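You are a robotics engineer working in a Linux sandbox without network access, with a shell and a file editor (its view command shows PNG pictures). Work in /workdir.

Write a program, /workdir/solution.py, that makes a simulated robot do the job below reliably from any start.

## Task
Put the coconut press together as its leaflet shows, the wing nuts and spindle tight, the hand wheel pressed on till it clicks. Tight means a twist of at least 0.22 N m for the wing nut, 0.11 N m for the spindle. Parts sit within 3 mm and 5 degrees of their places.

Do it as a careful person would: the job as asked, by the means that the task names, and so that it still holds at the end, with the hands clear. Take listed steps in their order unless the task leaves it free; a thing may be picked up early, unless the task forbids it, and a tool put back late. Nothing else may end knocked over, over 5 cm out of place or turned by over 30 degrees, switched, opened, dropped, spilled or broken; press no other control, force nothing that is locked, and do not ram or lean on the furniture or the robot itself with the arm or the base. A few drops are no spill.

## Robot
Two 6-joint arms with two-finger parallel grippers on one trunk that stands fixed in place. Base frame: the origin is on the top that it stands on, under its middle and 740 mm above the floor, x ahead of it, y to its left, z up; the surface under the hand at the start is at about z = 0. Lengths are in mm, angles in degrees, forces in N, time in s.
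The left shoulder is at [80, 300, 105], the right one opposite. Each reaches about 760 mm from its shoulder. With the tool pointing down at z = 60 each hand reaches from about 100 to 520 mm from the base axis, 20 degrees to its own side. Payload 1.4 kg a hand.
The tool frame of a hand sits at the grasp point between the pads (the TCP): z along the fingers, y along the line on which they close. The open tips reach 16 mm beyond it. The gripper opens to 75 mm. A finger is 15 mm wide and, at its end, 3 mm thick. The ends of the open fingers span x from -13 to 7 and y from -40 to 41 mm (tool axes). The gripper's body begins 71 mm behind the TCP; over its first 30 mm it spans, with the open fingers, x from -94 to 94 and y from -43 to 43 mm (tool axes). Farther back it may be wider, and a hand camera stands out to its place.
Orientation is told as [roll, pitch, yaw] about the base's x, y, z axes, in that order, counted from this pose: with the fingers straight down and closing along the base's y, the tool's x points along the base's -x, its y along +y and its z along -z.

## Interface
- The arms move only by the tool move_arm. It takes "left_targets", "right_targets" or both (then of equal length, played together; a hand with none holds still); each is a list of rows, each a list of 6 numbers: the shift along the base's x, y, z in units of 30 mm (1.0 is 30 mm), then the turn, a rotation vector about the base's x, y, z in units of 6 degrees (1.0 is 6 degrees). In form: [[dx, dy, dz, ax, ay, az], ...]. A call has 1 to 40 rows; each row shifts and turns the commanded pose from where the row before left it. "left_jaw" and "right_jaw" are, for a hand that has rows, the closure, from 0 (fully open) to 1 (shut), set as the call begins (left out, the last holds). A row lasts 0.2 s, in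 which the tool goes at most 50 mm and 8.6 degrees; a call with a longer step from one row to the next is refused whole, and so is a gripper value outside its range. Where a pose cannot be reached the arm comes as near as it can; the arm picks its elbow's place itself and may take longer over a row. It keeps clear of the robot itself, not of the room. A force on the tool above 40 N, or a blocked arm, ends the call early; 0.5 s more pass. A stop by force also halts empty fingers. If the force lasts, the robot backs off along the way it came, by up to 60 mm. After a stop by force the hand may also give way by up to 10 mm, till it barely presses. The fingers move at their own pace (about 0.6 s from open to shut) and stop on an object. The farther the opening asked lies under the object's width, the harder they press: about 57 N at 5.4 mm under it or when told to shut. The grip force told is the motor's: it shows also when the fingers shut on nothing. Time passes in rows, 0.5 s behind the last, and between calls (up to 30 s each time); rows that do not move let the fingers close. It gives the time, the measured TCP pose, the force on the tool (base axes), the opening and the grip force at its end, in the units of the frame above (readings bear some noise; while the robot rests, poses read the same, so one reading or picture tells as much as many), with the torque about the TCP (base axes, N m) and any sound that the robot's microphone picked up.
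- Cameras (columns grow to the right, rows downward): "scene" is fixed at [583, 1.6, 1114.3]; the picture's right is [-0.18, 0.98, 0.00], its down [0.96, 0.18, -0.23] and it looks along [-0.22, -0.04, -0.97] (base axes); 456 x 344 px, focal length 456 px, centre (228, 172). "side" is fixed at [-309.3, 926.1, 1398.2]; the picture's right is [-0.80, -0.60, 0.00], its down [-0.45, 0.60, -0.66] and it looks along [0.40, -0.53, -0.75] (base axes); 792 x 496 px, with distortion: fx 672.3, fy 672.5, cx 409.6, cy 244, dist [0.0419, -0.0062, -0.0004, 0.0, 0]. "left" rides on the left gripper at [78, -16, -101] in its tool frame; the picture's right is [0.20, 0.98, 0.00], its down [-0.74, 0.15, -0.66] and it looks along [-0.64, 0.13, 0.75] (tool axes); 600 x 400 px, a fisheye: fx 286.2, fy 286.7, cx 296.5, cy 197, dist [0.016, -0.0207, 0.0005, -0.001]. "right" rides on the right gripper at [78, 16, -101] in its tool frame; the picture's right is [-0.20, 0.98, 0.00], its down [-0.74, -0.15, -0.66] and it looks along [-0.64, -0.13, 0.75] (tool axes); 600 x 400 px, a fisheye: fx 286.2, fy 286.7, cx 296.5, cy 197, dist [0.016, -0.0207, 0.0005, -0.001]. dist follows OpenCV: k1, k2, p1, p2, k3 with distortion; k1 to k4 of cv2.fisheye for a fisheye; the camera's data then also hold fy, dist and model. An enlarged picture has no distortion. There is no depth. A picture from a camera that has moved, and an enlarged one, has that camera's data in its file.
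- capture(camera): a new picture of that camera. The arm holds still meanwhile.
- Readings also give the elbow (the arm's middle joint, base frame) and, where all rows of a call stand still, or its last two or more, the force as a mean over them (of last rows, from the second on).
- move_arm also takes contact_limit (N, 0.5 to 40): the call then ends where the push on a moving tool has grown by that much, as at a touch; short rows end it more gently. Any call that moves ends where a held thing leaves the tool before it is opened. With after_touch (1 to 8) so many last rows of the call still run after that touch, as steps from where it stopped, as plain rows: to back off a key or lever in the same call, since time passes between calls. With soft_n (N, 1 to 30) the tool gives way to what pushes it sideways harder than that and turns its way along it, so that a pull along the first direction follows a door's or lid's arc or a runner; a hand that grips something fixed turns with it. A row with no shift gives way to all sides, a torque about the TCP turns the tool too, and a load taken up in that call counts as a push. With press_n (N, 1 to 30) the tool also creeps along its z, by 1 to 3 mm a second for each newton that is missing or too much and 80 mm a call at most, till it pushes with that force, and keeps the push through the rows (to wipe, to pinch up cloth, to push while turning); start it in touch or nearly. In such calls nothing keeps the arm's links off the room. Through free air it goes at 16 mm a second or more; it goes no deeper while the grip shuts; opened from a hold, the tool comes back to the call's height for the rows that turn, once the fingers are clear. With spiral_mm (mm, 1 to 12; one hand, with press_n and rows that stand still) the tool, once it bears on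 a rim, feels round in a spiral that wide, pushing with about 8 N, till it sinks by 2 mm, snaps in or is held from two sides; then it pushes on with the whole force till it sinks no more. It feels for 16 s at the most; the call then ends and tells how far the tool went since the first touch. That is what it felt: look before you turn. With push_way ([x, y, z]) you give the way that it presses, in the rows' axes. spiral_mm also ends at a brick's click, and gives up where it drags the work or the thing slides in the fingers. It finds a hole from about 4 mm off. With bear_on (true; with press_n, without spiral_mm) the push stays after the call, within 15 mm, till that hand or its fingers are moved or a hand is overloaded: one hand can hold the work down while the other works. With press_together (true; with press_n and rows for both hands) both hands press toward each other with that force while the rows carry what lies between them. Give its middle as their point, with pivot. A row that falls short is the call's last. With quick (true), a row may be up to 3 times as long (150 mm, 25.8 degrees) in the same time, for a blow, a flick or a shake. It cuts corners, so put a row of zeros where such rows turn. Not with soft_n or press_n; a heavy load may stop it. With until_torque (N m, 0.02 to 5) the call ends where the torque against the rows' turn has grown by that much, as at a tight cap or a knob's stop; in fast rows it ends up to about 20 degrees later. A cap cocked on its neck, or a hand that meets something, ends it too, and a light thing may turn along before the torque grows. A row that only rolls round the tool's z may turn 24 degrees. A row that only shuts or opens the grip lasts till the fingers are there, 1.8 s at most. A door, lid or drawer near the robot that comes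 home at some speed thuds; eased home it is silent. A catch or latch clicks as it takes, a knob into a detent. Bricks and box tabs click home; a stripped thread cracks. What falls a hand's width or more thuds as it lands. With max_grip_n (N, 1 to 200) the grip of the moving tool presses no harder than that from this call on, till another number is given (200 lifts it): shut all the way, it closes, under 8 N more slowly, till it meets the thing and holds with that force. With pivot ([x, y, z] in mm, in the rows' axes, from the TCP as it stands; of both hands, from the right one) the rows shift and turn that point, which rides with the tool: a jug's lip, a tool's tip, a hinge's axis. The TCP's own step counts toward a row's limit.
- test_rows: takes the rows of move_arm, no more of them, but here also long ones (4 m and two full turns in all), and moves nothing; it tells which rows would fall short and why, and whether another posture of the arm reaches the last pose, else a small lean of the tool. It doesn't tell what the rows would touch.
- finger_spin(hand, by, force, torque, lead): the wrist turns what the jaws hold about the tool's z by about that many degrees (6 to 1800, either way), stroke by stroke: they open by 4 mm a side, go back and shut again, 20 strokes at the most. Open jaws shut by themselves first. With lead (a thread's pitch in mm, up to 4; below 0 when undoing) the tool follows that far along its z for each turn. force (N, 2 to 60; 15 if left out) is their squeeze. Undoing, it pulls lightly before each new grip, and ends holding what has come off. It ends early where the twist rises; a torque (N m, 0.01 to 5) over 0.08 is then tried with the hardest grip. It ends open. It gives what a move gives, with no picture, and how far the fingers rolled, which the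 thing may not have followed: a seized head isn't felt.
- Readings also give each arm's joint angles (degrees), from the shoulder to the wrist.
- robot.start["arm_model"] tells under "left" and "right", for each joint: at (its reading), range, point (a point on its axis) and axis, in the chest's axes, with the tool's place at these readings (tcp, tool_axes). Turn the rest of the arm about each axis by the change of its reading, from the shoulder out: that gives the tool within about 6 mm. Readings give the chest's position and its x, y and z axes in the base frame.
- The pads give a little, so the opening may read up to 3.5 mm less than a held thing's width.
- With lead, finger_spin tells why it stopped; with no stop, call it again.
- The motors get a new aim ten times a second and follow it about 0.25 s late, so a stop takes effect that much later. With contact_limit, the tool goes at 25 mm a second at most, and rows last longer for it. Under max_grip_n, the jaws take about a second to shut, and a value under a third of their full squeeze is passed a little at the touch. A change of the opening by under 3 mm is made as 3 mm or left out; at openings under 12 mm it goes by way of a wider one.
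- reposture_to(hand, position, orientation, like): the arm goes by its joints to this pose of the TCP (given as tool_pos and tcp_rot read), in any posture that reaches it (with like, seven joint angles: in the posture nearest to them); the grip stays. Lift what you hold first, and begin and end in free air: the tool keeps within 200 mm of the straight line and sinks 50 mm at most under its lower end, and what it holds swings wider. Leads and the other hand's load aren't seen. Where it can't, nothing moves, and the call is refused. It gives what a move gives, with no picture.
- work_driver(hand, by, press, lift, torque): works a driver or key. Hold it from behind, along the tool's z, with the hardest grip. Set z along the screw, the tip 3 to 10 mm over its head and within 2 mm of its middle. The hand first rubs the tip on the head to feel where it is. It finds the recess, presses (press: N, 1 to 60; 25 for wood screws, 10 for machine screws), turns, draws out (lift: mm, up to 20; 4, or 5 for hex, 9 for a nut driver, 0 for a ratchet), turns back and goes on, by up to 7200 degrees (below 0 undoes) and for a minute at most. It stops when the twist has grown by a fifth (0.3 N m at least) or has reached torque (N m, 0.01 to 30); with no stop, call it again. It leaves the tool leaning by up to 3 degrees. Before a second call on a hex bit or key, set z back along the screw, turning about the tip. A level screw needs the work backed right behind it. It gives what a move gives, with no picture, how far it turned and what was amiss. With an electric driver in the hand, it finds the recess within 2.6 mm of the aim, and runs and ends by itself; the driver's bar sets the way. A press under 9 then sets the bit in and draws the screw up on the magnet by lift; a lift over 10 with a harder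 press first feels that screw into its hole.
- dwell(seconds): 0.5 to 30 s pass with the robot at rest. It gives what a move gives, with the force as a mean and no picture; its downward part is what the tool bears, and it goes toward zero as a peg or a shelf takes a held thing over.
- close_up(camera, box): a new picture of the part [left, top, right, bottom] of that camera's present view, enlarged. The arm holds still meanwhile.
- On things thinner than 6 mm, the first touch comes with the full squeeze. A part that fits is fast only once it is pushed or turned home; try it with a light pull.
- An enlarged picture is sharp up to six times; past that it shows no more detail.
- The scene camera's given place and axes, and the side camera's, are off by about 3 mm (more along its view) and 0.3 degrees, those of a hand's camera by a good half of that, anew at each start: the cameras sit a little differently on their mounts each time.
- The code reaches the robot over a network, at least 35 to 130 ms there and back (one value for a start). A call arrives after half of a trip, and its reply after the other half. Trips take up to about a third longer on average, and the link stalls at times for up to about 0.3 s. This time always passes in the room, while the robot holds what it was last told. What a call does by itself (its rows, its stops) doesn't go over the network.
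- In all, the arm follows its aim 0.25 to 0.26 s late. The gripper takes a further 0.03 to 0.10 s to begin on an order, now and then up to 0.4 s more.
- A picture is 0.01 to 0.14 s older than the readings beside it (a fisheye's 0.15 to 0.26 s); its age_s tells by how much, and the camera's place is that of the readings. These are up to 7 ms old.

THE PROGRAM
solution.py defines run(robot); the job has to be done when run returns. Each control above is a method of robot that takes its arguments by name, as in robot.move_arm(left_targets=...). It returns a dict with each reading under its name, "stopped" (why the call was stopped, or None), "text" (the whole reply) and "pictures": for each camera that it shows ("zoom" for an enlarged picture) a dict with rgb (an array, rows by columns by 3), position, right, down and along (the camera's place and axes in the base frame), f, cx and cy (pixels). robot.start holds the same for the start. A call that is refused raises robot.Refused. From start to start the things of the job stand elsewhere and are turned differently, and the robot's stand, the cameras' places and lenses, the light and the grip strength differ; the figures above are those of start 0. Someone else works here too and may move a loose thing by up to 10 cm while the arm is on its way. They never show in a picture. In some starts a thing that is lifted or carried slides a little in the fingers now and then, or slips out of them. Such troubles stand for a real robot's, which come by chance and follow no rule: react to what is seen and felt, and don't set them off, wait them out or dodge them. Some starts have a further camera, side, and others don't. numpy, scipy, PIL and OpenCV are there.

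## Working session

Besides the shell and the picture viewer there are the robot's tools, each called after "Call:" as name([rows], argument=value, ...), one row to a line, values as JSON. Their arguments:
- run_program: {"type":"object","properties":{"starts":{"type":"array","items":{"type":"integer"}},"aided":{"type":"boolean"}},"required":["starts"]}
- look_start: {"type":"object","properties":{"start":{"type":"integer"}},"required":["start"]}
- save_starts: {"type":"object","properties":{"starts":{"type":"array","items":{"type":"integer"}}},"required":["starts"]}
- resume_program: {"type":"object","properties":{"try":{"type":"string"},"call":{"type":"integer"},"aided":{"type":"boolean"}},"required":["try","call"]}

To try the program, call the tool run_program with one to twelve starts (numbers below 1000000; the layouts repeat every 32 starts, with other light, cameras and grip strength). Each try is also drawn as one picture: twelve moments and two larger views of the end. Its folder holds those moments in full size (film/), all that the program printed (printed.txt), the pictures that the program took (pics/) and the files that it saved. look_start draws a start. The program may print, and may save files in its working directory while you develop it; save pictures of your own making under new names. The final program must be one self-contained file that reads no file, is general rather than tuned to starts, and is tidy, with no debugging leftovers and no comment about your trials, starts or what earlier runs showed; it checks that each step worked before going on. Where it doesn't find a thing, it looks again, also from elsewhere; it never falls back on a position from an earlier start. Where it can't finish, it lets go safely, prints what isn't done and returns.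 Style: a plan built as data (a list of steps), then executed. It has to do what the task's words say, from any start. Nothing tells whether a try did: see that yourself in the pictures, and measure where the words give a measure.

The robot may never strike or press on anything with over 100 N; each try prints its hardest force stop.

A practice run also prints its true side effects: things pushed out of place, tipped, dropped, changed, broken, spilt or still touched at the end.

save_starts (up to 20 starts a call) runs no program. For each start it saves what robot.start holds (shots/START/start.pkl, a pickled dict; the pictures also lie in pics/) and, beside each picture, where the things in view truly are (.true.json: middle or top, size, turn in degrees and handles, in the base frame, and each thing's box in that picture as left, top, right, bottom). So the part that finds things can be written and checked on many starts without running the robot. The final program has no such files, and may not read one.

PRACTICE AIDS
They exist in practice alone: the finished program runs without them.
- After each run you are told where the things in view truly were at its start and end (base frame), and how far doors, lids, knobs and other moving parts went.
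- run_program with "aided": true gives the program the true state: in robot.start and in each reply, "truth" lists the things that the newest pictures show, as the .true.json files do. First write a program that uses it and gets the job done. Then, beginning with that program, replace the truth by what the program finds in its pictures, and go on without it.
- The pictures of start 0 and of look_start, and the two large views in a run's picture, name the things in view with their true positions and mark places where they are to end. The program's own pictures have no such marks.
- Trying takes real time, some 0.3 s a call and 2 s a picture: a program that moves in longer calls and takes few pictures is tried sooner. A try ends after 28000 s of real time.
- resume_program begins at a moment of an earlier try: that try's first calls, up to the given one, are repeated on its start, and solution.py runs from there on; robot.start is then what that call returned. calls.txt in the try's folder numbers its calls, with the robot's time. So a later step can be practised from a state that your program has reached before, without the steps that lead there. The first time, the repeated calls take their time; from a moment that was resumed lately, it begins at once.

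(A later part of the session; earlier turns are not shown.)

Call:
run_program(starts=[220,221,222,223,224,225,226,227,228,229,230,231], aided=false)

```text
start 220: the program ran to its end; ended at 1602 s after 1042 calls; force stops 0; side effects: none; picture: runs/045_start220/film.png
truly, at the start (base frame, mm): press stand middle [246.0, -110.0, 91.0], turned -168.0 degrees; drip pan middle [158.0, 132.0, 10.0], turned -113.0 degrees; sieve disc middle [256.0, 290.0, 11.0], turned -172.0 degrees; pulp bag middle [397.0, 269.0, 33.0], turned -59.0 degrees; press cylinder middle [368.0, 116.0, 44.0], turned -113.0 degrees; piston middle [224.0, -310.0, 23.0], turned 98.0 degrees; crossbar middle [426.0, -432.0, 11.0], turned -88.0 degrees; enamel beaker middle [498.0, -341.0, 19.0], turned -77.0 degrees; wing nut middle [361.0, -292.0, 12.0], turned -14.0 degrees; wing nut middle [350.0, -435.0, 12.0], turned 115.0 degrees; spindle middle [27.0, -486.0, 12.0], turned 128.0 degrees; hand wheel middle [173.0, -510.0, 13.0], turned -46.0 degrees; locking peg middle [410.0, 425.0, 46.0], turned 90.0 degrees; locking peg middle [410.0, 475.0, 46.0], turned 90.0 degrees; cross divider middle [240.0, 416.0, 35.0], turned 0.0 degrees; peg holder middle [410.0, 500.0, 24.0], turned -90.0 degrees
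truly, at the end (base frame, mm): press stand middle [246.0, -110.0, 91.0], turned -168.0 degrees; drip pan middle [248.0, -120.0, 62.0], turned -169.0 degrees; sieve disc middle [251.0, -137.0, 67.0], turned 95.0 degrees; pulp bag middle [250.0, -136.0, 94.0], turned -160.0 degrees; press cylinder middle [252.0, -136.0, 100.0], turned -108.0 degrees; piston middle [251.0, -136.0, 130.0], turned 66.0 degrees; crossbar middle [251.0, -135.0, 167.0], turned 12.0 degrees; enamel beaker middle [230.0, -35.0, 27.0], turned -23.0 degrees; wing nut middle [339.0, -118.0, 180.0], turned 25.0 degrees; wing nut middle [163.0, -154.0, 180.0], turned -125.0 degrees; spindle middle [251.0, -135.0, 193.0], turned 131.0 degrees; hand wheel middle [251.0, -135.0, 233.0], turned 6.0 degrees; locking peg middle [410.0, 525.0, 46.0], turned 90.0 degrees; locking peg middle [410.0, 475.0, 46.0], turned 90.0 degrees; locking peg middle [410.0, 575.0, 46.0], turned 90.0 degrees; cross divider middle [240.0, 542.0, 35.0], turned 0.0 degrees
truly, parts that move: floor fan vanes turns from 0 (shut) to 180 (open) degrees: 0 at the start, 0 to 0 on the way, 0 at the end
The press is put together.

start 221: the program ran to its end; ended at 1510 s after 1026 calls; force stops 0; side effects: none; picture: runs/045_start221/film.png
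truly, at the start (base frame, mm): press stand middle [347.0, -51.0, 91.0], turned -89.0 degrees; drip pan middle [201.0, 156.0, 10.0], turned -88.0 degrees; sieve disc middle [241.0, 329.0, 11.0], turned 0.0 degrees; pulp bag middle [412.0, 279.0, 33.0], turned -152.0 degrees; press cylinder middle [413.0, 138.0, 44.0], turned -92.0 degrees; piston middle [254.0, -255.0, 23.0], turned -75.0 degrees; crossbar middle [543.0, -385.0, 11.0], turned -132.0 degrees; enamel beaker middle [374.0, -225.0, 19.0], turned 106.0 degrees; wing nut middle [410.0, -322.0, 12.0], turned 159.0 degrees; wing nut middle [407.0, -387.0, 12.0], turned -155.0 degrees; spindle middle [165.0, -126.0, 12.0], turned 41.0 degrees; hand wheel middle [286.0, -451.0, 13.0], turned -37.0 degrees; spindle block middle [260.0, -360.0, 14.0], turned 90.0 degrees; locking peg middle [460.0, 475.0, 46.0], turned 90.0 degrees; cross divider middle [290.0, 466.0, 35.0], turned 0.0 degrees; locking peg middle [460.0, 525.0, 46.0], turned 90.0 degrees
truly, at the end (base frame, mm): press stand middle [347.0, -51.0, 91.0], turned -89.0 degrees; drip pan middle [357.0, -52.0, 62.0], turned -89.0 degrees; sieve disc middle [373.0, -52.0, 67.0], turned -119.0 degrees; pulp bag middle [374.0, -52.0, 94.0], turned 136.0 degrees; press cylinder middle [373.0, -51.0, 100.0], turned -65.0 degrees; piston middle [373.0, -51.0, 130.0], turned -110.0 degrees; crossbar middle [373.0, -51.0, 167.0], turned -89.0 degrees; enamel beaker middle [271.0, -53.0, 27.0], turned 93.0 degrees; wing nut middle [375.0, -140.0, 180.0], turned -148.0 degrees; wing nut middle [371.0, 39.0, 180.0], turned -171.0 degrees; spindle middle [373.0, -51.0, 193.0], turned 178.0 degrees; hand wheel middle [373.0, -51.0, 233.0], turned -5.0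 degrees; end wall middle [290.0, 508.0, 35.0], turned 0.0 degrees; cross divider middle [290.0, 550.0, 35.0], turned 0.0 degrees; cross divider middle [290.0, 466.0, 35.0], turned 0.0 degrees; cross divider middle [290.0, 592.0, 35.0], turned 0.0 degrees
The press is put together.

start 222: the program ran to its end; ended at 1726 s after 1122 calls; force stops 0; side effects: none; picture: runs/045_start222/film.png
truly, at the start (base frame, mm): press stand middle [359.0, 66.0, 91.0], turned -1.0 degrees; drip pan middle [336.0, 262.0, 10.0], turned -89.0 degrees; sieve disc middle [261.0, 443.0, 11.0], turned 165.0 degrees; pulp bag middle [429.0, 459.0, 33.0], turned 25.0 degrees; press cylinder middle [495.0, 270.0, 44.0], turned -90.0 degrees; piston middle [275.0, -165.0, 23.0], turned -94.0 degrees; crossbar middle [622.0, -248.0, 11.0], turned -59.0 degrees; enamel beaker middle [405.0, -163.0, 19.0], turned 7.0 degrees; wing nut middle [433.0, -257.0, 12.0], turned -7.0 degrees; wing nut middle [440.0, -355.0, 12.0], turned 150.0 degrees; spindle middle [195.0, -274.0, 12.0], turned 119.0 degrees; hand wheel middle [354.0, -353.0, 13.0], turned 126.0 degrees; spindle block middle [310.0, -260.0, 14.0], turned 90.0 degrees; cross divider middle [340.0, 566.0, 35.0], turned 0.0 degrees; locking peg middle [510.0, 575.0, 46.0], turned 90.0 degrees; press leaflet middle [647.0, 84.0, 133.0], turned -89.0 degrees
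truly, at the end (base frame, mm): press stand middle [359.0, 66.0, 91.0], turned -1.0 degrees; drip pan middle [359.0, 77.0, 62.0], turned -1.0 degrees; sieve disc middle [359.0, 93.0, 67.0], turned -121.0 degrees; pulp bag middle [359.0, 93.0, 94.0], turned -38.0 degrees; press cylinder middle [358.0, 94.0, 100.0], turned -90.0 degrees; piston middle [358.0, 94.0, 130.0], turned -6.0 degrees; crossbar middle [359.0, 92.0, 167.0], turned -1.0 degrees; enamel beaker middle [357.0, -11.0, 27.0], turned 111.0 degrees; wing nut middle [449.0, 90.0, 180.0], turned -16.0 degrees; wing nut middle [269.0, 95.0, 180.0], turned -107.0 degrees; spindle middle [359.0, 92.0, 193.0], turned -96.0 degrees; hand wheel middle [359.0, 92.0, 233.0], turned 152.0 degrees; cross divider middle [340.0, 566.0, 35.0], turned 0.0 degrees; end wall middle [340.0, 608.0, 35.0], turned 0.0 degrees; spindle block middle [310.0, -260.0, 14.0], turned 90.0 degrees; cross divider middle [340.0, 650.0, 35.0], turned 0.0 degrees
truly, parts that move: floor fan vanes turns from 0 (shut) to 180 (open) degrees: 0 at the start, 0 to 0 on the way, 0 at the end
The press is put together.

start 223: the program ran to its end; ended at 1525 s after 1028 calls; force stops 0; side effects: none; picture: runs/045_start223/film.png
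truly, at the start (base frame, mm): press stand middle [327.0, 104.0, 91.0], turned -93.0 degrees; drip pan middle [265.0, 315.0, 10.0], turned -88.0 degrees; sieve disc middle [164.0, 469.0, 11.0], turned 38.0 degrees; pulp bag middle [362.0, 494.0, 33.0], turned -152.0 degrees; press cylinder middle [415.0, 293.0, 44.0], turned -88.0 degrees; piston middle [262.0, -110.0, 23.0], turned -79.0 degrees; crossbar middle [550.0, -207.0, 11.0], turned 14.0 degrees; enamel beaker middle [115.0, -92.0, 19.0], turned -82.0 degrees; wing nut middle [156.0, -185.0, 12.0], turned -178.0 degrees; wing nut middle [465.0, -320.0, 12.0], turned -27.0 degrees; spindle middle [362.0, -266.0, 12.0], turned -63.0 degrees; hand wheel middle [424.0, -112.0, 13.0], turned 154.0 degrees; spindle block middle [260.0, -210.0, 14.0], turned 90.0 degrees; press leaflet middle [594.0, 125.0, 133.0], turned -90.0 degrees; locking peg middle [460.0, 625.0, 46.0], turned 90.0 degrees; cross divider middle [290.0, 616.0, 35.0], turned 0.0 degrees
truly, at the end (base frame, mm): press stand middle [327.0, 104.0, 91.0], turned -93.0 degrees; drip pan middle [337.0, 104.0, 62.0], turned -93.0 degrees; sieve disc middle [353.0, 102.0, 67.0], turned -41.0 degrees; pulp bag middle [353.0, 102.0, 94.0], turned 151.0 degrees; press cylinder middle [352.0, 103.0, 100.0], turned -58.0 degrees; piston middle [353.0, 102.0, 130.0], turned -64.0 degrees; crossbar middle [354.0, 103.0, 167.0], turned 86.0 degrees; enamel beaker middle [250.0, 109.0, 27.0], turned 109.0 degrees; wing nut middle [348.0, 13.0, 180.0], turned -111.0 degrees; wing nut middle [358.0, 193.0, 180.0], turned 148.0 degrees; spindle middle [354.0, 103.0, 193.0], turned -141.0 degrees; hand wheel middle [354.0, 103.0, 233.0], turned 127.0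 degrees; cross divider middle [290.0, 616.0, 35.0], turned 0.0 degrees; end wall middle [290.0, 658.0, 35.0], turned 0.0 degrees; floor fan vanes middle [218.0, -632.0, 250.0], turned to 0.0 degrees (shut 0.0, open 180.0); locking peg middle [460.0, 625.0, 46.0], turned 90.0 degrees
truly, parts that move: floor fan vanes turns from 0 (shut) to 180 (open) degrees: 0 at the start, 0 to 0 on the way, 0 at the end
piston: things are not as they were at the piston
The press is put together.

start 224: the program ran to its end; ended at 1664 s after 1037 calls; force stops 0; side effects: none; picture: runs/045_start224/film.png
truly, at the start (base frame, mm): press stand middle [360.0, -46.0, 91.0], turned -88.0 degrees; drip pan middle [319.0, 173.0, 10.0], turned -87.0 degrees; sieve disc middle [278.0, 321.0, 11.0], turned 144.0 degrees; pulp bag middle [545.0, 313.0, 33.0], turned -112.0 degrees; press cylinder middle [477.0, 151.0, 44.0], turned -4.0 degrees; piston middle [401.0, -257.0, 23.0], turned -3.0 degrees; crossbar middle [514.0, -261.0, 11.0], turned -85.0 degrees; enamel beaker middle [322.0, -446.0, 19.0], turned 90.0 degrees; wing nut middle [418.0, -414.0, 12.0], turned -105.0 degrees; wing nut middle [588.0, -306.0, 12.0], turned -75.0 degrees; spindle middle [185.0, -444.0, 12.0], turned -134.0 degrees; hand wheel middle [173.0, -358.0, 13.0], turned -73.0 degrees; spindle block middle [310.0, -360.0, 14.0], turned 90.0 degrees; cross divider middle [340.0, 466.0, 35.0], turned 0.0 degrees; locking peg middle [510.0, 475.0, 46.0], turned 90.0 degrees; end wall middle [340.0, 508.0, 35.0], turned 0.0 degrees
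truly, at the end (base frame, mm): press stand middle [359.0, -46.0, 91.0], turned -88.0 degrees; drip pan middle [370.0, -46.0, 62.0], turned -87.0 degrees; press cylinder middle [386.0, -44.0, 100.0], turned 25.0 degrees; piston middle [386.0, -45.0, 130.0], turned 26.0 degrees; crossbar middle [386.0, -46.0, 167.0], turned -88.0 degrees; enamel beaker middle [283.0, -49.0, 27.0], turned 93.0 degrees; wing nut middle [383.0, 45.0, 180.0], turned 44.0 degrees; wing nut middle [389.0, -135.0, 180.0], turned 31.0 degrees; spindle middle [386.0, -46.0, 193.0], turned -133.0 degrees; hand wheel middle [386.0, -46.0, 233.0], turned -128.0 degrees; spindle block middle [310.0, -360.0, 14.0], turned 90.0 degrees; cross divider middle [340.0, 550.0, 35.0], turned 0.0 degrees; end wall middle [340.0, 508.0, 35.0], turned 0.0 degrees; cross divider middle [340.0, 466.0, 35.0], turned 0.0 degrees; cross divider middle [340.0, 592.0, 35.0], turned 0.0 degrees; end wall middle [340.0, 634.0, 35.0], turned 0.0 degrees
truly, parts that move: floor fan vanes turns from 0 (shut) to 180 (open) degrees: 0 at the start, 0 to 0 on the way, 0 at the end
crossbar: things are not as they were at the crossbar
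crossbar: the arm was stopped: stopped in row 6 (right hand): the held thing left the tool; the commanded pose is now the measured one
The press is put together.

start 225: the program ran to its end; ended at 1057 s after 742 calls; force stops 0; side effects: none; picture: runs/045_start225/film.png
truly, at the start (base frame, mm): press stand middle [359.0, -235.0, 91.0], turned 1.0 degrees; drip pan middle [176.0, 46.0, 10.0], turned -80.0 degrees; sieve disc middle [378.0, 128.0, 11.0], turned 137.0 degrees; pulp bag middle [531.0, 163.0, 33.0], turned -134.0 degrees; press cylinder middle [353.0, -39.0, 44.0], turned -82.0 degrees; piston middle [368.0, -446.0, 23.0], turned 14.0 degrees; crossbar middle [575.0, -543.0, 11.0], turned -58.0 degrees; enamel beaker middle [64.0, -440.0, 19.0], turned -15.0 degrees; wing nut middle [141.0, -329.0, 12.0], turned -13.0 degrees; wing nut middle [294.0, -581.0, 12.0], turned 90.0 degrees; spindle middle [426.0, -588.0, 12.0], turned -89.0 degrees; hand wheel middle [177.0, -591.0, 13.0], turned 21.0 degrees; locking peg middle [460.0, 325.0, 46.0], turned 90.0 degrees; locking peg middle [460.0, 375.0, 46.0], turned 90.0 degrees; cross divider middle [290.0, 316.0, 35.0], turned 0.0 degrees; end wall middle [290.0, 358.0, 35.0], turned 0.0 degrees
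truly, at the end (base frame, mm): press stand middle [359.0, -235.0, 91.0], turned 1.0 degrees; drip pan middle [359.0, -224.0, 62.0], turned 0.0 degrees; sieve disc middle [360.0, -208.0, 67.0], turned -163.0 degrees; pulp bag middle [360.0, -208.0, 94.0], turned 148.0 degrees; press cylinder middle [360.0, -208.0, 100.0], turned -53.0 degrees; piston middle [359.0, -208.0, 130.0], turned 34.0 degrees; crossbar middle [359.0, -208.0, 167.0], turned 1.0 degrees; enamel beaker middle [360.0, -311.0, 27.0], turned -13.0 degrees; wing nut middle [141.0, -329.0, 12.0], turned -13.0 degrees; wing nut middle [449.0, -207.0, 180.0], turned -164.0 degrees; spindle middle [427.0, -588.0, 12.0], turned -88.0 degrees; hand wheel middle [177.0, -591.0, 13.0], turned 21.0 degrees; end wall middle [290.0, 484.0, 35.0], turned 0.0 degrees; cross divider middle [290.0, 442.0, 35.0], turned 0.0 degrees; cross divider middle [290.0, 400.0, 35.0], turned 0.0 degrees; locking peg middle [460.0, 475.0, 46.0], turned 90.0 degrees
truly, parts that move: floor fan vanes turns from 0 (shut) to 180 (open) degrees: 0 at the start, 0 to 0 on the way, 0 at the end
piston: the piston does not sit right
second nut: no hand gets at the second nut as it lies
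second nut: no hand gets at the second nut as it lies
second nut: no hand gets at the second nut as it lies
second nut: no hand gets at the second nut as it lies
second nut: no hand gets at the second nut as it lies
second nut: no hand gets at the second nut as it lies
second nut: no hand gets at the second nut as it lies
second nut: no hand gets at the second nut as it lies
second nut: no hand gets at the second nut as it lies
second nut: no hand gets at the second nut as it lies
Not done: second nut, spindle, wheel

start 226: the program ran to its end; ended at 1648 s after 1032 calls; force stops 0; side effects: none; picture: runs/045_start226/film.png
truly, at the start (base frame, mm): press stand middle [321.0, -2.0, 91.0], turned -97.0 degrees; drip pan middle [283.0, 217.0, 10.0], turned -85.0 degrees; sieve disc middle [210.0, 365.0, 11.0], turned 25.0 degrees; pulp bag middle [501.0, 335.0, 33.0], turned -75.0 degrees; press cylinder middle [445.0, 220.0, 44.0], turned -90.0 degrees; piston middle [267.0, -194.0, 23.0], turned -82.0 degrees; crossbar middle [518.0, -241.0, 11.0], turned -6.0 degrees; enamel beaker middle [510.0, -344.0, 19.0], turned 170.0 degrees; wing nut middle [383.0, -174.0, 12.0], turned 116.0 degrees; wing nut middle [171.0, -209.0, 12.0], turned -57.0 degrees; spindle middle [302.0, -449.0, 12.0], turned 163.0 degrees; hand wheel middle [427.0, -328.0, 13.0], turned -38.0 degrees; spindle block middle [260.0, -310.0, 14.0], turned 90.0 degrees; locking peg middle [460.0, 525.0, 46.0], turned 90.0 degrees; cross divider middle [290.0, 516.0, 35.0], turned 0.0 degrees; locking peg middle [460.0, 575.0, 46.0], turned 90.0 degrees
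truly, at the end (base frame, mm): press stand middle [321.0, -2.0, 91.0], turned -97.0 degrees; drip pan middle [331.0, -4.0, 62.0], turned -96.0 degrees; sieve disc middle [347.0, -7.0, 67.0], turned -143.0 degrees; pulp bag middle [347.0, -6.0, 94.0], turned -148.0 degrees; press cylinder middle [347.0, -6.0, 100.0], turned -75.0 degrees; piston middle [347.0, -5.0, 130.0], turned -62.0 degrees; crossbar middle [347.0, -4.0, 167.0], turned 84.0 degrees; enamel beaker middle [245.0, 7.0, 27.0], turned 175.0 degrees; wing nut middle [357.0, 84.0, 180.0], turned 80.0 degrees; wing nut middle [337.0, -95.0, 180.0], turned -55.0 degrees; spindle middle [347.0, -4.0, 193.0], turned -112.0 degrees; hand wheel middle [347.0, -4.0, 233.0], turned -67.0 degrees; cross divider middle [290.0, 516.0, 35.0], turned 0.0 degrees; end wall middle [290.0, 558.0, 35.0], turned 0.0 degrees; cross divider middle [290.0, 600.0, 35.0], turned 0.0 degrees; locking peg middle [460.0, 525.0, 46.0], turned 90.0 degrees
truly, parts that move: floor fan vanes turns from 0 (shut) to 180 (open) degrees: 0 at the start, 0 to 0 on the way, 0 at the end
pan: things are not as they were at the pan
bag: the arm was stopped: stopped in row 7 (left hand): the held thing left the tool; the commanded pose is now the measured one
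The press is put together.

start 227: the program ran to its end; ended at 1509 s after 1001 calls; force stops 0; side effects: none; picture: runs/045_start227/film.png
truly, at the start (base frame, mm): press stand middle [387.0, -66.0, 91.0], turned -85.0 degrees; drip pan middle [166.0, 69.0, 10.0], turned 163.0 degrees; sieve disc middle [222.0, 350.0, 11.0], turned -30.0 degrees; pulp bag middle [395.0, 337.0, 33.0], turned -54.0 degrees; press cylinder middle [357.0, 173.0, 44.0], turned -65.0 degrees; piston middle [300.0, -255.0, 23.0], turned -90.0 degrees; crossbar middle [597.0, -394.0, 11.0], turned 96.0 degrees; enamel beaker middle [202.0, -433.0, 19.0], turned -97.0 degrees; wing nut middle [214.0, -297.0, 12.0], turned -11.0 degrees; wing nut middle [202.0, -142.0, 12.0], turned 10.0 degrees; spindle middle [475.0, -356.0, 12.0], turned -162.0 degrees; hand wheel middle [429.0, -239.0, 13.0], turned 113.0 degrees; spindle block middle [310.0, -360.0, 14.0], turned 90.0 degrees; cross divider middle [340.0, 466.0, 35.0], turned 0.0 degrees; locking peg middle [510.0, 475.0, 46.0], turned 90.0 degrees; end wall middle [340.0, 508.0, 35.0], turned 0.0 degrees
truly, at the end (base frame, mm): press stand middle [387.0, -66.0, 91.0], turned -85.0 degrees; drip pan middle [398.0, -65.0, 62.0], turned -85.0 degrees; sieve disc middle [414.0, -64.0, 67.0], turned 169.0 degrees; pulp bag middle [414.0, -64.0, 94.0], turned -119.0 degrees; press cylinder middle [414.0, -64.0, 100.0], turned 12.0 degrees; piston middle [412.0, -63.0, 130.0], turned -76.0 degrees; crossbar middle [413.0, -63.0, 167.0], turned 95.0 degrees; enamel beaker middle [311.0, -72.0, 27.0], turned 52.0 degrees; wing nut middle [406.0, 26.0, 180.0], turned -130.0 degrees; wing nut middle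 [420.0, -153.0, 180.0], turned 33.0 degrees; spindle middle [413.0, -63.0, 193.0], turned -131.0 degrees; hand wheel middle [413.0, -63.0, 233.0], turned 49.0 degrees; cross divider middle [340.0, 550.0, 35.0], turned 0.0 degrees; end wall middle [340.0, 508.0, 35.0], turned 0.0 degrees; cross divider middle [340.0, 466.0, 35.0], turned 0.0 degrees; cross divider middle [340.0, 592.0, 35.0], turned 0.0 degrees
cylinder: the cylinder does not sit right
crossbar: things are not as they were at the crossbar
The press is put together.

start 228: the program ran to its end; ended at 1432 s after 929 calls; force stops 0; side effects: none; picture: runs/045_start228/film.png
truly, at the start (base frame, mm): press stand middle [341.0, -133.0, 91.0], turned -93.0 degrees; drip pan middle [178.0, 89.0, 10.0], turned -87.0 degrees; sieve disc middle [237.0, 240.0, 11.0], turned 87.0 degrees; pulp bag middle [532.0, 278.0, 33.0], turned 36.0 degrees; press cylinder middle [359.0, 111.0, 44.0], turned -115.0 degrees; piston middle [359.0, -433.0, 23.0], turned -175.0 degrees; crossbar middle [593.0, -439.0, 11.0], turned -92.0 degrees; enamel beaker middle [410.0, -331.0, 19.0], turned 180.0 degrees; wing nut middle [297.0, -530.0, 12.0], turned -95.0 degrees; wing nut middle [378.0, -518.0, 12.0], turned -8.0 degrees; spindle middle [254.0, -302.0, 12.0], turned -116.0 degrees; hand wheel middle [85.0, -472.0, 13.0], turned -68.0 degrees; locking peg middle [460.0, 425.0, 46.0], turned 90.0 degrees; spindle block middle [260.0, -410.0, 14.0], turned 90.0 degrees; cross divider middle [290.0, 416.0, 35.0], turned 0.0 degrees; locking peg middle [460.0, 475.0, 46.0], turned 90.0 degrees
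truly, at the end (base frame, mm): press stand middle [341.0, -133.0, 91.0], turned -93.0 degrees; drip pan middle [352.0, -134.0, 62.0], turned -93.0 degrees; sieve disc middle [369.0, -135.0, 67.0], turned -21.0 degrees; pulp bag middle [369.0, -136.0, 94.0], turned -45.0 degrees; press cylinder middle [367.0, -134.0, 100.0], turned -134.0 degrees; piston middle [367.0, -134.0, 130.0], turned -179.0 degrees; crossbar middle [367.0, -135.0, 167.0], turned -93.0 degrees; enamel beaker middle [264.0, -128.0, 27.0], turned -35.0 degrees; wing nut middle [373.0, -44.0, 180.0], turned 42.0 degrees; wing nut middle [363.0, -224.0, 180.0], turned 12.0 degrees; spindle middle [367.0, -135.0, 193.0], turned -111.0 degrees; hand wheel middle [367.0, -135.0, 233.0], turned 111.0 degrees; cross divider middle [290.0, 542.0, 35.0], turned 0.0 degrees; cross divider middle [290.0, 500.0, 35.0], turned 0.0 degrees; end wall middle [290.0, 584.0, 35.0], turned 0.0 degrees; end wall middle [290.0, 458.0, 35.0], turned 0.0 degrees
truly, parts that move: floor fan vanes turns from 0 (shut) to 180 (open) degrees: 0 at the start, 0 to 0 on the way, 0 at the end
beaker: things are not as they were at the beaker
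The press is put together.

start 229: the program ran to its end; ended at 1507 s after 979 calls; force stops 0; side effects: none; picture: runs/045_start229/film.png
truly, at the start (base frame, mm): press stand middle [332.0, 38.0, 91.0], turned 96.0 degrees; drip pan middle [301.0, 251.0, 10.0], turned -89.0 degrees; sieve disc middle [227.0, 443.0, 11.0], turned 172.0 degrees; pulp bag middle [405.0, 445.0, 33.0], turned 171.0 degrees; press cylinder middle [490.0, 291.0, 44.0], turned -86.0 degrees; piston middle [208.0, -171.0, 23.0], turned 95.0 degrees; crossbar middle [496.0, -201.0, 11.0], turned -90.0 degrees; enamel beaker middle [350.0, -137.0, 19.0], turned 5.0 degrees; wing nut middle [387.0, -275.0, 12.0], turned 87.0 degrees; wing nut middle [469.0, -349.0, 12.0], turned 116.0 degrees; spindle middle [599.0, -207.0, 12.0], turned 1.0 degrees; hand wheel middle [323.0, -364.0, 13.0], turned -175.0 degrees; spindle block middle [310.0, -260.0, 14.0], turned 90.0 degrees; cross divider middle [340.0, 566.0, 35.0], turned 0.0 degrees; locking peg middle [510.0, 575.0, 46.0], turned 90.0 degrees; press leaflet middle [644.0, 75.0, 133.0], turned -90.0 degrees
truly, at the end (base frame, mm): press stand middle [332.0, 38.0, 91.0], turned 96.0 degrees; drip pan middle [321.0, 37.0, 62.0], turned 96.0 degrees; sieve disc middle [306.0, 35.0, 67.0], turned 13.0 degrees; pulp bag middle [306.0, 35.0, 94.0], turned 102.0 degrees; press cylinder middle [306.0, 36.0, 100.0], turned -93.0 degrees; piston middle [306.0, 36.0, 130.0], turned 131.0 degrees; crossbar middle [306.0, 36.0, 167.0], turned -84.0 degrees; enamel beaker middle [408.0, 46.0, 27.0], turned 10.0 degrees; wing nut middle [297.0, 125.0, 180.0], turned 77.0 degrees; wing nut middle [314.0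, -54.0, 180.0], turned -125.0 degrees; spindle middle [306.0, 36.0, 193.0], turned -99.0 degrees; hand wheel middle [306.0, 36.0, 233.0], turned -108.0 degrees; spindle block middle [310.0, -260.0, 14.0], turned 90.0 degrees; cross divider middle [340.0, 566.0, 35.0], turned 0.0 degrees; end wall middle [340.0, 608.0, 35.0], turned 0.0 degrees; cross divider middle [340.0, 650.0, 35.0], turned 0.0 degrees
truly, parts that move: floor fan vanes turns from 0 (shut) to 180 (open) degrees: 0 at the start, 0 to 0 on the way, 0 at the end
crossbar: things are not as they were at the crossbar
The press is put together.

start 230: the program ran to its end; ended at 1500 s after 1011 calls; force stops 0; side effects: none; picture: runs/045_start230/film.png
truly, at the start (base frame, mm): press stand middle [319.0, 37.0, 91.0], turned -100.0 degrees; drip pan middle [269.0, 265.0, 10.0], turned -90.0 degrees; sieve disc middle [256.0, 436.0, 11.0], turned 130.0 degrees; pulp bag middle [389.0, 412.0, 33.0], turned 118.0 degrees; press cylinder middle [424.0, 270.0, 44.0], turned -101.0 degrees; piston middle [243.0, -168.0, 23.0], turned -88.0 degrees; crossbar middle [480.0, -230.0, 11.0], turned -90.0 degrees; enamel beaker middle [381.0, -157.0, 19.0], turned -136.0 degrees; wing nut middle [152.0, -148.0, 12.0], turned -178.0 degrees; wing nut middle [413.0, -294.0, 12.0], turned 0.0 degrees; spindle middle [344.0, -340.0, 12.0], turned -49.0 degrees; hand wheel middle [191.0, -376.0, 13.0], turned -113.0 degrees; spindle block middle [260.0, -260.0, 14.0], turned 90.0 degrees; press leaflet middle [594.0, 75.0, 133.0], turned -90.0 degrees; locking peg middle [460.0, 575.0, 46.0], turned 90.0 degrees; cross divider middle [290.0, 566.0, 35.0], turned 0.0 degrees
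truly, at the end (base frame, mm): press stand middle [319.0, 37.0, 91.0], turned -100.0 degrees; drip pan middle [329.0, 35.0, 62.0], turned -100.0 degrees; sieve disc middle [346.0, 32.0, 67.0], turned 42.0 degrees; pulp bag middle [346.0, 32.0, 94.0], turned 60.0 degrees; press cylinder middle [345.0, 32.0, 100.0], turned -79.0 degrees; piston middle [345.0, 33.0, 130.0], turned -52.0 degrees; crossbar middle [345.0, 33.0, 167.0], turned -100.0 degrees; enamel beaker middle [243.0, 51.0, 27.0], turned 125.0 degrees; wing nut middle [329.0, -56.0, 180.0], turned -130.0 degrees; wing nut middle [360.0, 121.0, 180.0], turned 47.0 degrees; spindle middle [345.0, 33.0, 193.0], turned -130.0 degrees; hand wheel middle [345.0, 33.0, 233.0], turned 5.0 degrees; cross divider middle [290.0, 566.0, 35.0], turned 0.0 degrees; end wall middle [290.0, 608.0, 35.0], turned 0.0 degrees; cross divider middle [290.0, 650.0, 35.0], turned 0.0 degrees; locking peg middle [460.0, 575.0, 46.0], turned 90.0 degrees
truly, parts that move: floor fan vanes turns from 0 (shut) to 180 (open) degrees: 0 at the start, 0 to 0 on the way, 0 at the end
spindle: things are not as they were at the spindle
The press is put together.

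start 231: the program ran to its end; ended at 1482 s after 991 calls; force stops 0; side effects: none; picture: runs/045_start231/film.png
truly, at the start (base frame, mm): press stand middle [356.0, -253.0, 91.0], turned 101.0 degrees; drip pan middle [322.0, -31.0, 10.0], turned -91.0 degrees; sieve disc middle [309.0, 145.0, 11.0], turned 175.0 degrees; pulp bag middle [423.0, 166.0, 33.0], turned 175.0 degrees; press cylinder middle [474.0, -22.0, 44.0], turned -85.0 degrees; piston middle [113.0, -465.0, 23.0], turned 44.0 degrees; crossbar middle [576.0, -578.0, 11.0], turned -127.0 degrees; enamel beaker middle [349.0, -462.0, 19.0], turned -130.0 degrees; wing nut middle [448.0, -457.0, 12.0], turned -160.0 degrees; wing nut middle [214.0, -598.0, 12.0], turned -112.0 degrees; spindle middle [150.0, -579.0, 12.0], turned -2.0 degrees; hand wheel middle [445.0, -614.0, 13.0], turned 117.0 degrees; end wall middle [340.0, 308.0, 35.0], turned 0.0 degrees; cross divider middle [340.0, 266.0, 35.0], turned 0.0 degrees; cross divider middle [340.0, 350.0, 35.0], turned 0.0 degrees; locking peg middle [510.0, 275.0, 46.0], turned 90.0 degrees
truly, at the end (base frame, mm): press stand middle [356.0, -253.0, 91.0], turned 101.0 degrees; drip pan middle [347.0, -255.0, 62.0], turned 101.0 degrees; sieve disc middle [332.0, -257.0, 67.0], turned 129.0 degrees; pulp bag middle [331.0, -258.0, 94.0], turned 112.0 degrees; press cylinder middle [330.0, -257.0, 100.0], turned -89.0 degrees; piston middle [331.0, -257.0, 130.0], turned 31.0 degrees; crossbar middle [331.0, -257.0, 167.0], turned -79.0 degrees; enamel beaker middle [432.0, -238.0, 27.0], turned -134.0 degrees; wing nut middle [347.0, -346.0, 180.0], turned -170.0 degrees; wing nut middle [313.0, -169.0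, 180.0], turned 28.0 degrees; spindle middle [331.0, -257.0, 193.0], turned -140.0 degrees; hand wheel middle [331.0, -257.0, 233.0], turned -165.0 degrees; press leaflet middle [644.0, -225.0, 133.0], turned -90.0 degrees; end wall middle [340.0, 434.0, 35.0], turned 0.0 degrees; cross divider middle [340.0, 392.0, 35.0], turned 0.0 degrees
truly, parts that move: floor fan vanes turns from 0 (shut) to 180 (open) degrees: 0 at the start, 0 to 0 on the way, 0 at the end
second nut: the arm was stopped: stopped in row 6 (right hand): the held thing left the tool; the commanded pose is now the measured one
The press is put together.
```

```bash
cd /workdir
sed -n 140,260p src/70_plan.py; cat src/45_hand.py; grep -n -B2 -A14 "ARM_FOOT =" src/*.py; grep -h -A12 "choose second nut None" runs/035_start161/trace.txt | cut -c1-170; grep -h -A12 "choose first nut None" runs/040_start193/trace.txt | cut -c1-170; tail -30 runs/045_start225/calls.txt | awk '{printf "%s:%s:%s ",$1,$2,substr($4,1,4)}'
```

```text
    turns_ = [rot(Z * swing) @ rot(-Y * 90) @ rot(Z * roll) for swing in range(-45, 46, 15) for roll in (-90, 90)]
    return [frame([x, 0, z] - R @ PAD, R) for R in turns_]


Choice = collections.namedtuple("Choice", "merit arm grip width opening way")


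class Grips:
    """Ways to take a part with a squeeze of force.

    Each family is (cost, the part's width there, the room left on each side of it, frames).
    A cost of 1 marks those that only serve to bring the part to a better place on the table.
    """

    def __init__(self, force, *families):
        self.force, self.frames = force, np.array([T for *_, frames in families for T in frames])
        costs, self.widths, play = np.array([figures for *figures, frames in families for _ in frames]).T
        self.openings, self.firm = np.minimum(self.widths + 2 * play, OPENING), costs < 1
        self.tilts = np.degrees(np.arccos(-self.frames[:, 2, 2].clip(-1, 1)))
        self.costs = costs + self.tilts / 200

    def choice(self, merit, arm, number, grip, way=None):
        return Choice(merit, arm, grip, self.widths[number], self.openings[number], way)

    def within(self, tilt, rest):
        """Which of them can lean by less than that when the part lies at rest."""
        return np.abs(self.tilts - lean_of(rest)) < tilt


def alike(kind):
    """The turns about its z that leave a part as it is."""
    return turns(360 / kind.fold if kind.fold else 15)


def on_wall(radius, angles):
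    return [(radius * np.cos(np.radians(a)), radius * np.sin(np.radians(a)), a + flip)
            for a in angles for flip in (0, 180)]


def across(*directions):
    return [(0, 0, direction) for direction in directions]


TILTS, LYING, OVER = range(-40, 61, 10), [*range(-142, -37, 15), *range(38, 143, 15)], range(60, 301, 15)
GRIPS = {
    "beaker": Grips(12, (0, 52, 9, jaw_frames(across(90), TILTS, 23)),
                    (1, 48, 9, jaw_frames(across(90), OVER, about=13))),
    "pan": Grips(45, (0, 3, 7, jaw_frames(on_wall(64.5, range(-65, 246, 10)), range(-20, 41, 10), 7.5))),
    "sieve": Grips(30, (0, 16, 11, jaw_frames(across(90), TILTS, 8.5)), (1, 5, 6, face_pinches(36, 2.5))),
    "bag": Grips(20, (0, 23, 11, jaw_frames(across(90), TILTS, 54.5)), (1, 47, 9, face_pinches(24, 23.5))),
    "cylinder": Grips(45, (0, 3, 8, jaw_frames(on_wall(46.3, [0]), TILTS, 73)),
                      (1, 3, 8, jaw_frames(on_wall(46.3, [0]), range(-60, 61, 15), about=81)),
                      (1, 3, 8, jaw_frames(on_wall(46.3, [0]), range(120, 241, 15), about=7))),
    "piston": Grips(40, (0, 24, 11, jaw_frames(across(90), TILTS, 29.5)), (1, 26, 7, face_pinches(34, 13))),
    "crossbar": Grips(55, (0, 31.7, 9, jaw_frames(across(90), TILTS, 3)),
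                      (0.2, 28.5, 9, jaw_frames(across(*range(-75, 76, 15)), TILTS, 14.3)),
                      (1, 31.7, 7, jaw_frames([(40, 0, 90), (-40, 0, 90)], range(-45, 46, 15), 3)),
                      (1, 31.7, 7, jaw_frames([(x, 0, 90) for x in (-40, 0, 40)], range(135, 226, 15), about=3)),
                      (1, 12, 7, [T for x in (-35, 35) for T in flat(x, 0, 90) @ face_pinches(4, 6)])),
    "nut": Grips(40, (0, 20.7, 9, jaw_frames(across(90), TILTS, 3.5)),
                 (0.2, 20.7, 9, jaw_frames(across(75, 105), TILTS, 3.5)),
                 (0.5, 20.7, 10, jaw_frames(across(60, 120), TILTS, 3.5)),
                 (1, 43.6, 8, jaw_frames(across(0), range(-50, 61, 5), about=19)),
                 (1, 20.7, 9, jaw_frames(across(90), OVER, about=6, back=1)),
                 (1, 16, 9, flat(0, 0, 90) @ face_pinches(2.5, 8))),
    "spindle": Grips(50, (0, 27.6, 10, jaw_frames(across(90), [*range(-140, -29, 10), *range(30, 141, 5)], about=57)),
                     (0.5, 27.6, 5, jaw_frames(across(90), LYING, about=57)),
                     *((0.7, 13.4, 5, jaw_frames(across(90), LYING, about=z, back=4 - z / 10)) for z in (9, 20, 32))),
    "wheel": Grips(55, (0, 48.5, 9, jaw_frames(across(30), range(-40, 81, 10), about=19.5)),
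                   (0.5, 54.6, 8, jaw_frames(across(0), range(-40, 81, 10), about=19.5)),
                   (1, 23, 9, jaw_frames(across(0, 30), OVER, about=3, back=1))),
}


def grips_of(thing):
    return GRIPS[thing.name.split()[-1]]
# ---------------------------------------------------------------- the robot's bulk, as balls (x, y, z, radius)

FINGER = np.array([(14.5, -8, 6.5, 3), (4, -14, 7, 4), (-2, -19, 7, 5), (-22, -32, 8, 8.5), (-40, -48, 9, 15),
                   (-50, -94, 9, 20), (-63, -96, 9, 24)])          # z, x from, x to, thickness


def finger_balls():
    """The finger on the +y side of shut jaws."""
    balls = []
    for z in (14.5, 11.5, 8, 4, 0, -5, -11, -18, -26, -35, -46, -60):
        low, high, thick = (np.interp(-z, -FINGER[:, 0], FINGER[:, k]) for k in (1, 2, 3))
        r = thick / 2
        count = int(np.ceil((high - low - thick) / max(thick, 4))) + 1
        balls += [(x, r, z, r) for x in np.linspace(low + r, high - r, count)]
    return np.array(balls)


def row_of_balls(a, b, radius, count):
    return np.c_[np.linspace(a, b, count), np.full(count, radius)]


FINGER_BALLS = finger_balls()
PALM_BALLS = np.vstack([np.c_[box((-82, -56, -30, -4), (-33, -11, 11, 33), (-84,)), np.full(16, 16)],
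                        row_of_balls((-44, 0, -110), (-44, 0, -166), 32, 3), [(-82, 0, -110, 16)]])
WRIST_BALLS = np.array([(-40, 0, -5, 38), (-72, 0, 0, 38), (-45, 0, -45, 34), (0, 0, -74, 42)])


def placed(T, balls):
    """Balls carried by a frame, or by each of several."""
    centres = balls[:, :3] @ np.swapaxes(T[..., :3, :3], -1, -2) + T[..., None, :3, 3]
    return np.concatenate([centres, np.broadcast_to(balls[:, 3:], centres.shape[:-1] + (1,))], -1)


def hand_balls(gap):
    finger = FINGER_BALLS + [0, gap / 2, 0, 0]
    return np.vstack([finger, finger * [1, -1, 1, 1], PALM_BALLS])


def make_fingers():
    """The edges of the open fingers that the hand's camera sees."""
    outer = ((8.2, 39.0, 12), (6.4, 42.5, -2), (9.3, 46.1, -24), (9.2, 54.5, -44))
    inner = ((-7, 37.5, 12), (-18.6, 37.5, -2), (-31.6, 37.5, -22), (-44, 37.5, -40))
    lines = [[(x, side * y, z) for x, y, z in line] for side in (-1, 1) for line in (outer, inner)]
    return Shape([], [box((-94, 6), (-43, 43), (-100, -71))], lines)
src/60_world.py-3-CELL = 4.0
src/60_world.py-4-AREA = np.stack(np.meshgrid(np.arange(-80, 800, CELL), np.arange(-800, 760, CELL), indexing="ij"), -1)
src/60_world.py:5:ARM_FOOT = Shape([(0, 0, [(0, 0, 0), (55, 0, 0), (55, 55, 0), (51, 85, 0), (51, 135, 0), (0, 150, 0)])],
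src/60_world.py-6-                 [np.vstack([box((-34, 34), (-101, 101), (0, 46)), box((-24, 24), (-91, 91), (55,))])])
src/60_world.py-7-MAST = Shape([(0, 0, [(0, 0, 0), (50, 0, 0), (50, 90, 0), (32, 100, 0), (32, 250, 0), (0, 250, 0)])],
src/60_world.py-8-             [np.vstack([box((-32, 32), (-30, 30), (60,)), box((-202, -138), (-30, 30), (560,))]),
src/60_world.py-9-              box((-205, -70), (-70, 70), (555, 730))])
src/60_world.py-10-
src/60_world.py-11-
src/60_world.py-12-def distance_from(place):
src/60_world.py-13-    """How far each cell of the table lies from a place."""
src/60_world.py-14-    return np.linalg.norm(AREA - place[:2], axis=2)
src/60_world.py-15-
src/60_world.py-16-
src/60_world.py-17-class Survey:
src/60_world.py-18-    """A whole picture, read for where on the table each colour lies."""
src/60_world.py-19-
636 842 choose second nut None right 1.22 20.70 30.00 [48.00 -524.00 0.00]
638 849 around right stand 0.86 0.14 278 [0.27 0.42 -0.14 0.04 -0.00 0.13] ov0633
638 849 around right second nut 0.88 1.00 109 [-0.36 -0.67 -0.16 0.03 -0.01 0.10] ov0634
638 849 around right beaker 0.81 0.77 127 [0.10 -0.18 0.11 -0.00 -0.03 -0.03] ov0635
638 849 around right pan 0.87 0.29 144 [-0.03 -0.14 0.11 -0.06 -0.01 -0.01] ov0636
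639 849 look right second nut 0.89 230 [-0.11 0.79 0.18 -0.03 -0.02 -0.18] 10.73 ov0637
642 851 look right second nut 0.91 233 [-0.30 -0.38 0.08 -0.07 0.11 0.06] 1.58 ov0638
642 851 settle 0 [0.71 -0.66 0.51 -0.08 0.19 0.20]
644 853 look right second nut 0.93 239 [-0.06 -0.05 0.04 -0.01 0.02 -0.04] 0.47 ov0639
644 853 settle 0 [-0.56 -0.24 0.44 0.06 0.06 0.50]
645 855 gripped second nut 18.80 32.60
647 858 look right second nut 0.95 155 [1.05 0.83 0.93 -0.80 -0.86 8.65] 34.92 ov0640
647 858 hold second nut 18.80 33.30 [-1.33 0.79 0.03 -4.76 -1.81 7.05]
493 507 choose first nut None right 1.38 20.70 30.00 [152.00 -484.00 0.00]
495 514 around right stand 0.89 0.14 285 [-0.18 0.44 0.21 0.13 -0.08 0.13] ov0529
495 514 around right first nut 0.88 1.00 104 [-0.68 -0.49 -0.28 0.05 -0.02 0.03] ov0530
495 514 around right beaker 0.83 0.77 125 [0.17 -0.15 -0.38 -0.04 -0.00 -0.03] ov0531
495 514 around right pan 0.88 0.29 150 [-0.02 -0.10 0.33 -0.02 -0.02 -0.00] ov0532
496 514 look right first nut 0.89 228 [0.03 0.18 0.10 -0.03 -0.01 -0.02] 0.92 ov0533
499 516 look right first nut 0.89 229 [-0.24 0.03 0.04 0.01 -0.10 -0.09] 0.60 ov0534
499 516 settle 0 [0.68 0.22 -0.46 0.02 -0.28 -0.08]
501 518 look right first nut 0.90 234 [0.32 0.08 -0.18 -0.14 -0.02 -0.07] 1.47 ov0535
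501 518 settle 0 [-0.34 1.03 0.20 0.21 0.17 0.01]
502 520 gripped first nut 18.70 32.40
504 523 look right first nut 0.94 144 [-0.87 -0.60 0.39 0.74 -1.79 8.09] 30.48 ov0536
504 523 hold first nut 18.70 33.10 [0.56 -0.73 0.33 -4.10 -0.27 7.15]
713:1005.3:move 714:1005.3:capt 715:1005.7:clos 716:1012.8:move 717:1012.8:capt 718:1013.1:capt 719:1013.6:clos 720:1019.2:move 721:1019.3:capt 722:1019.8:clos 723:1024.1:move 724:1024.1:capt 725:1024.5:clos 726:1028.2:move 727:1028.2:capt 728:1028.6:clos 729:1032.6:move 730:1032.7:capt 731:1033.1:clos 732:1036.7:move 733:1036.8:capt 734:1037.2:clos 735:1041.1:move 736:1041.1:capt 737:1041.5:clos 738:1044.2:move 739:1045.8:move 740:1054.5:move 741:1055.6:move 742:1057.4:move 
```

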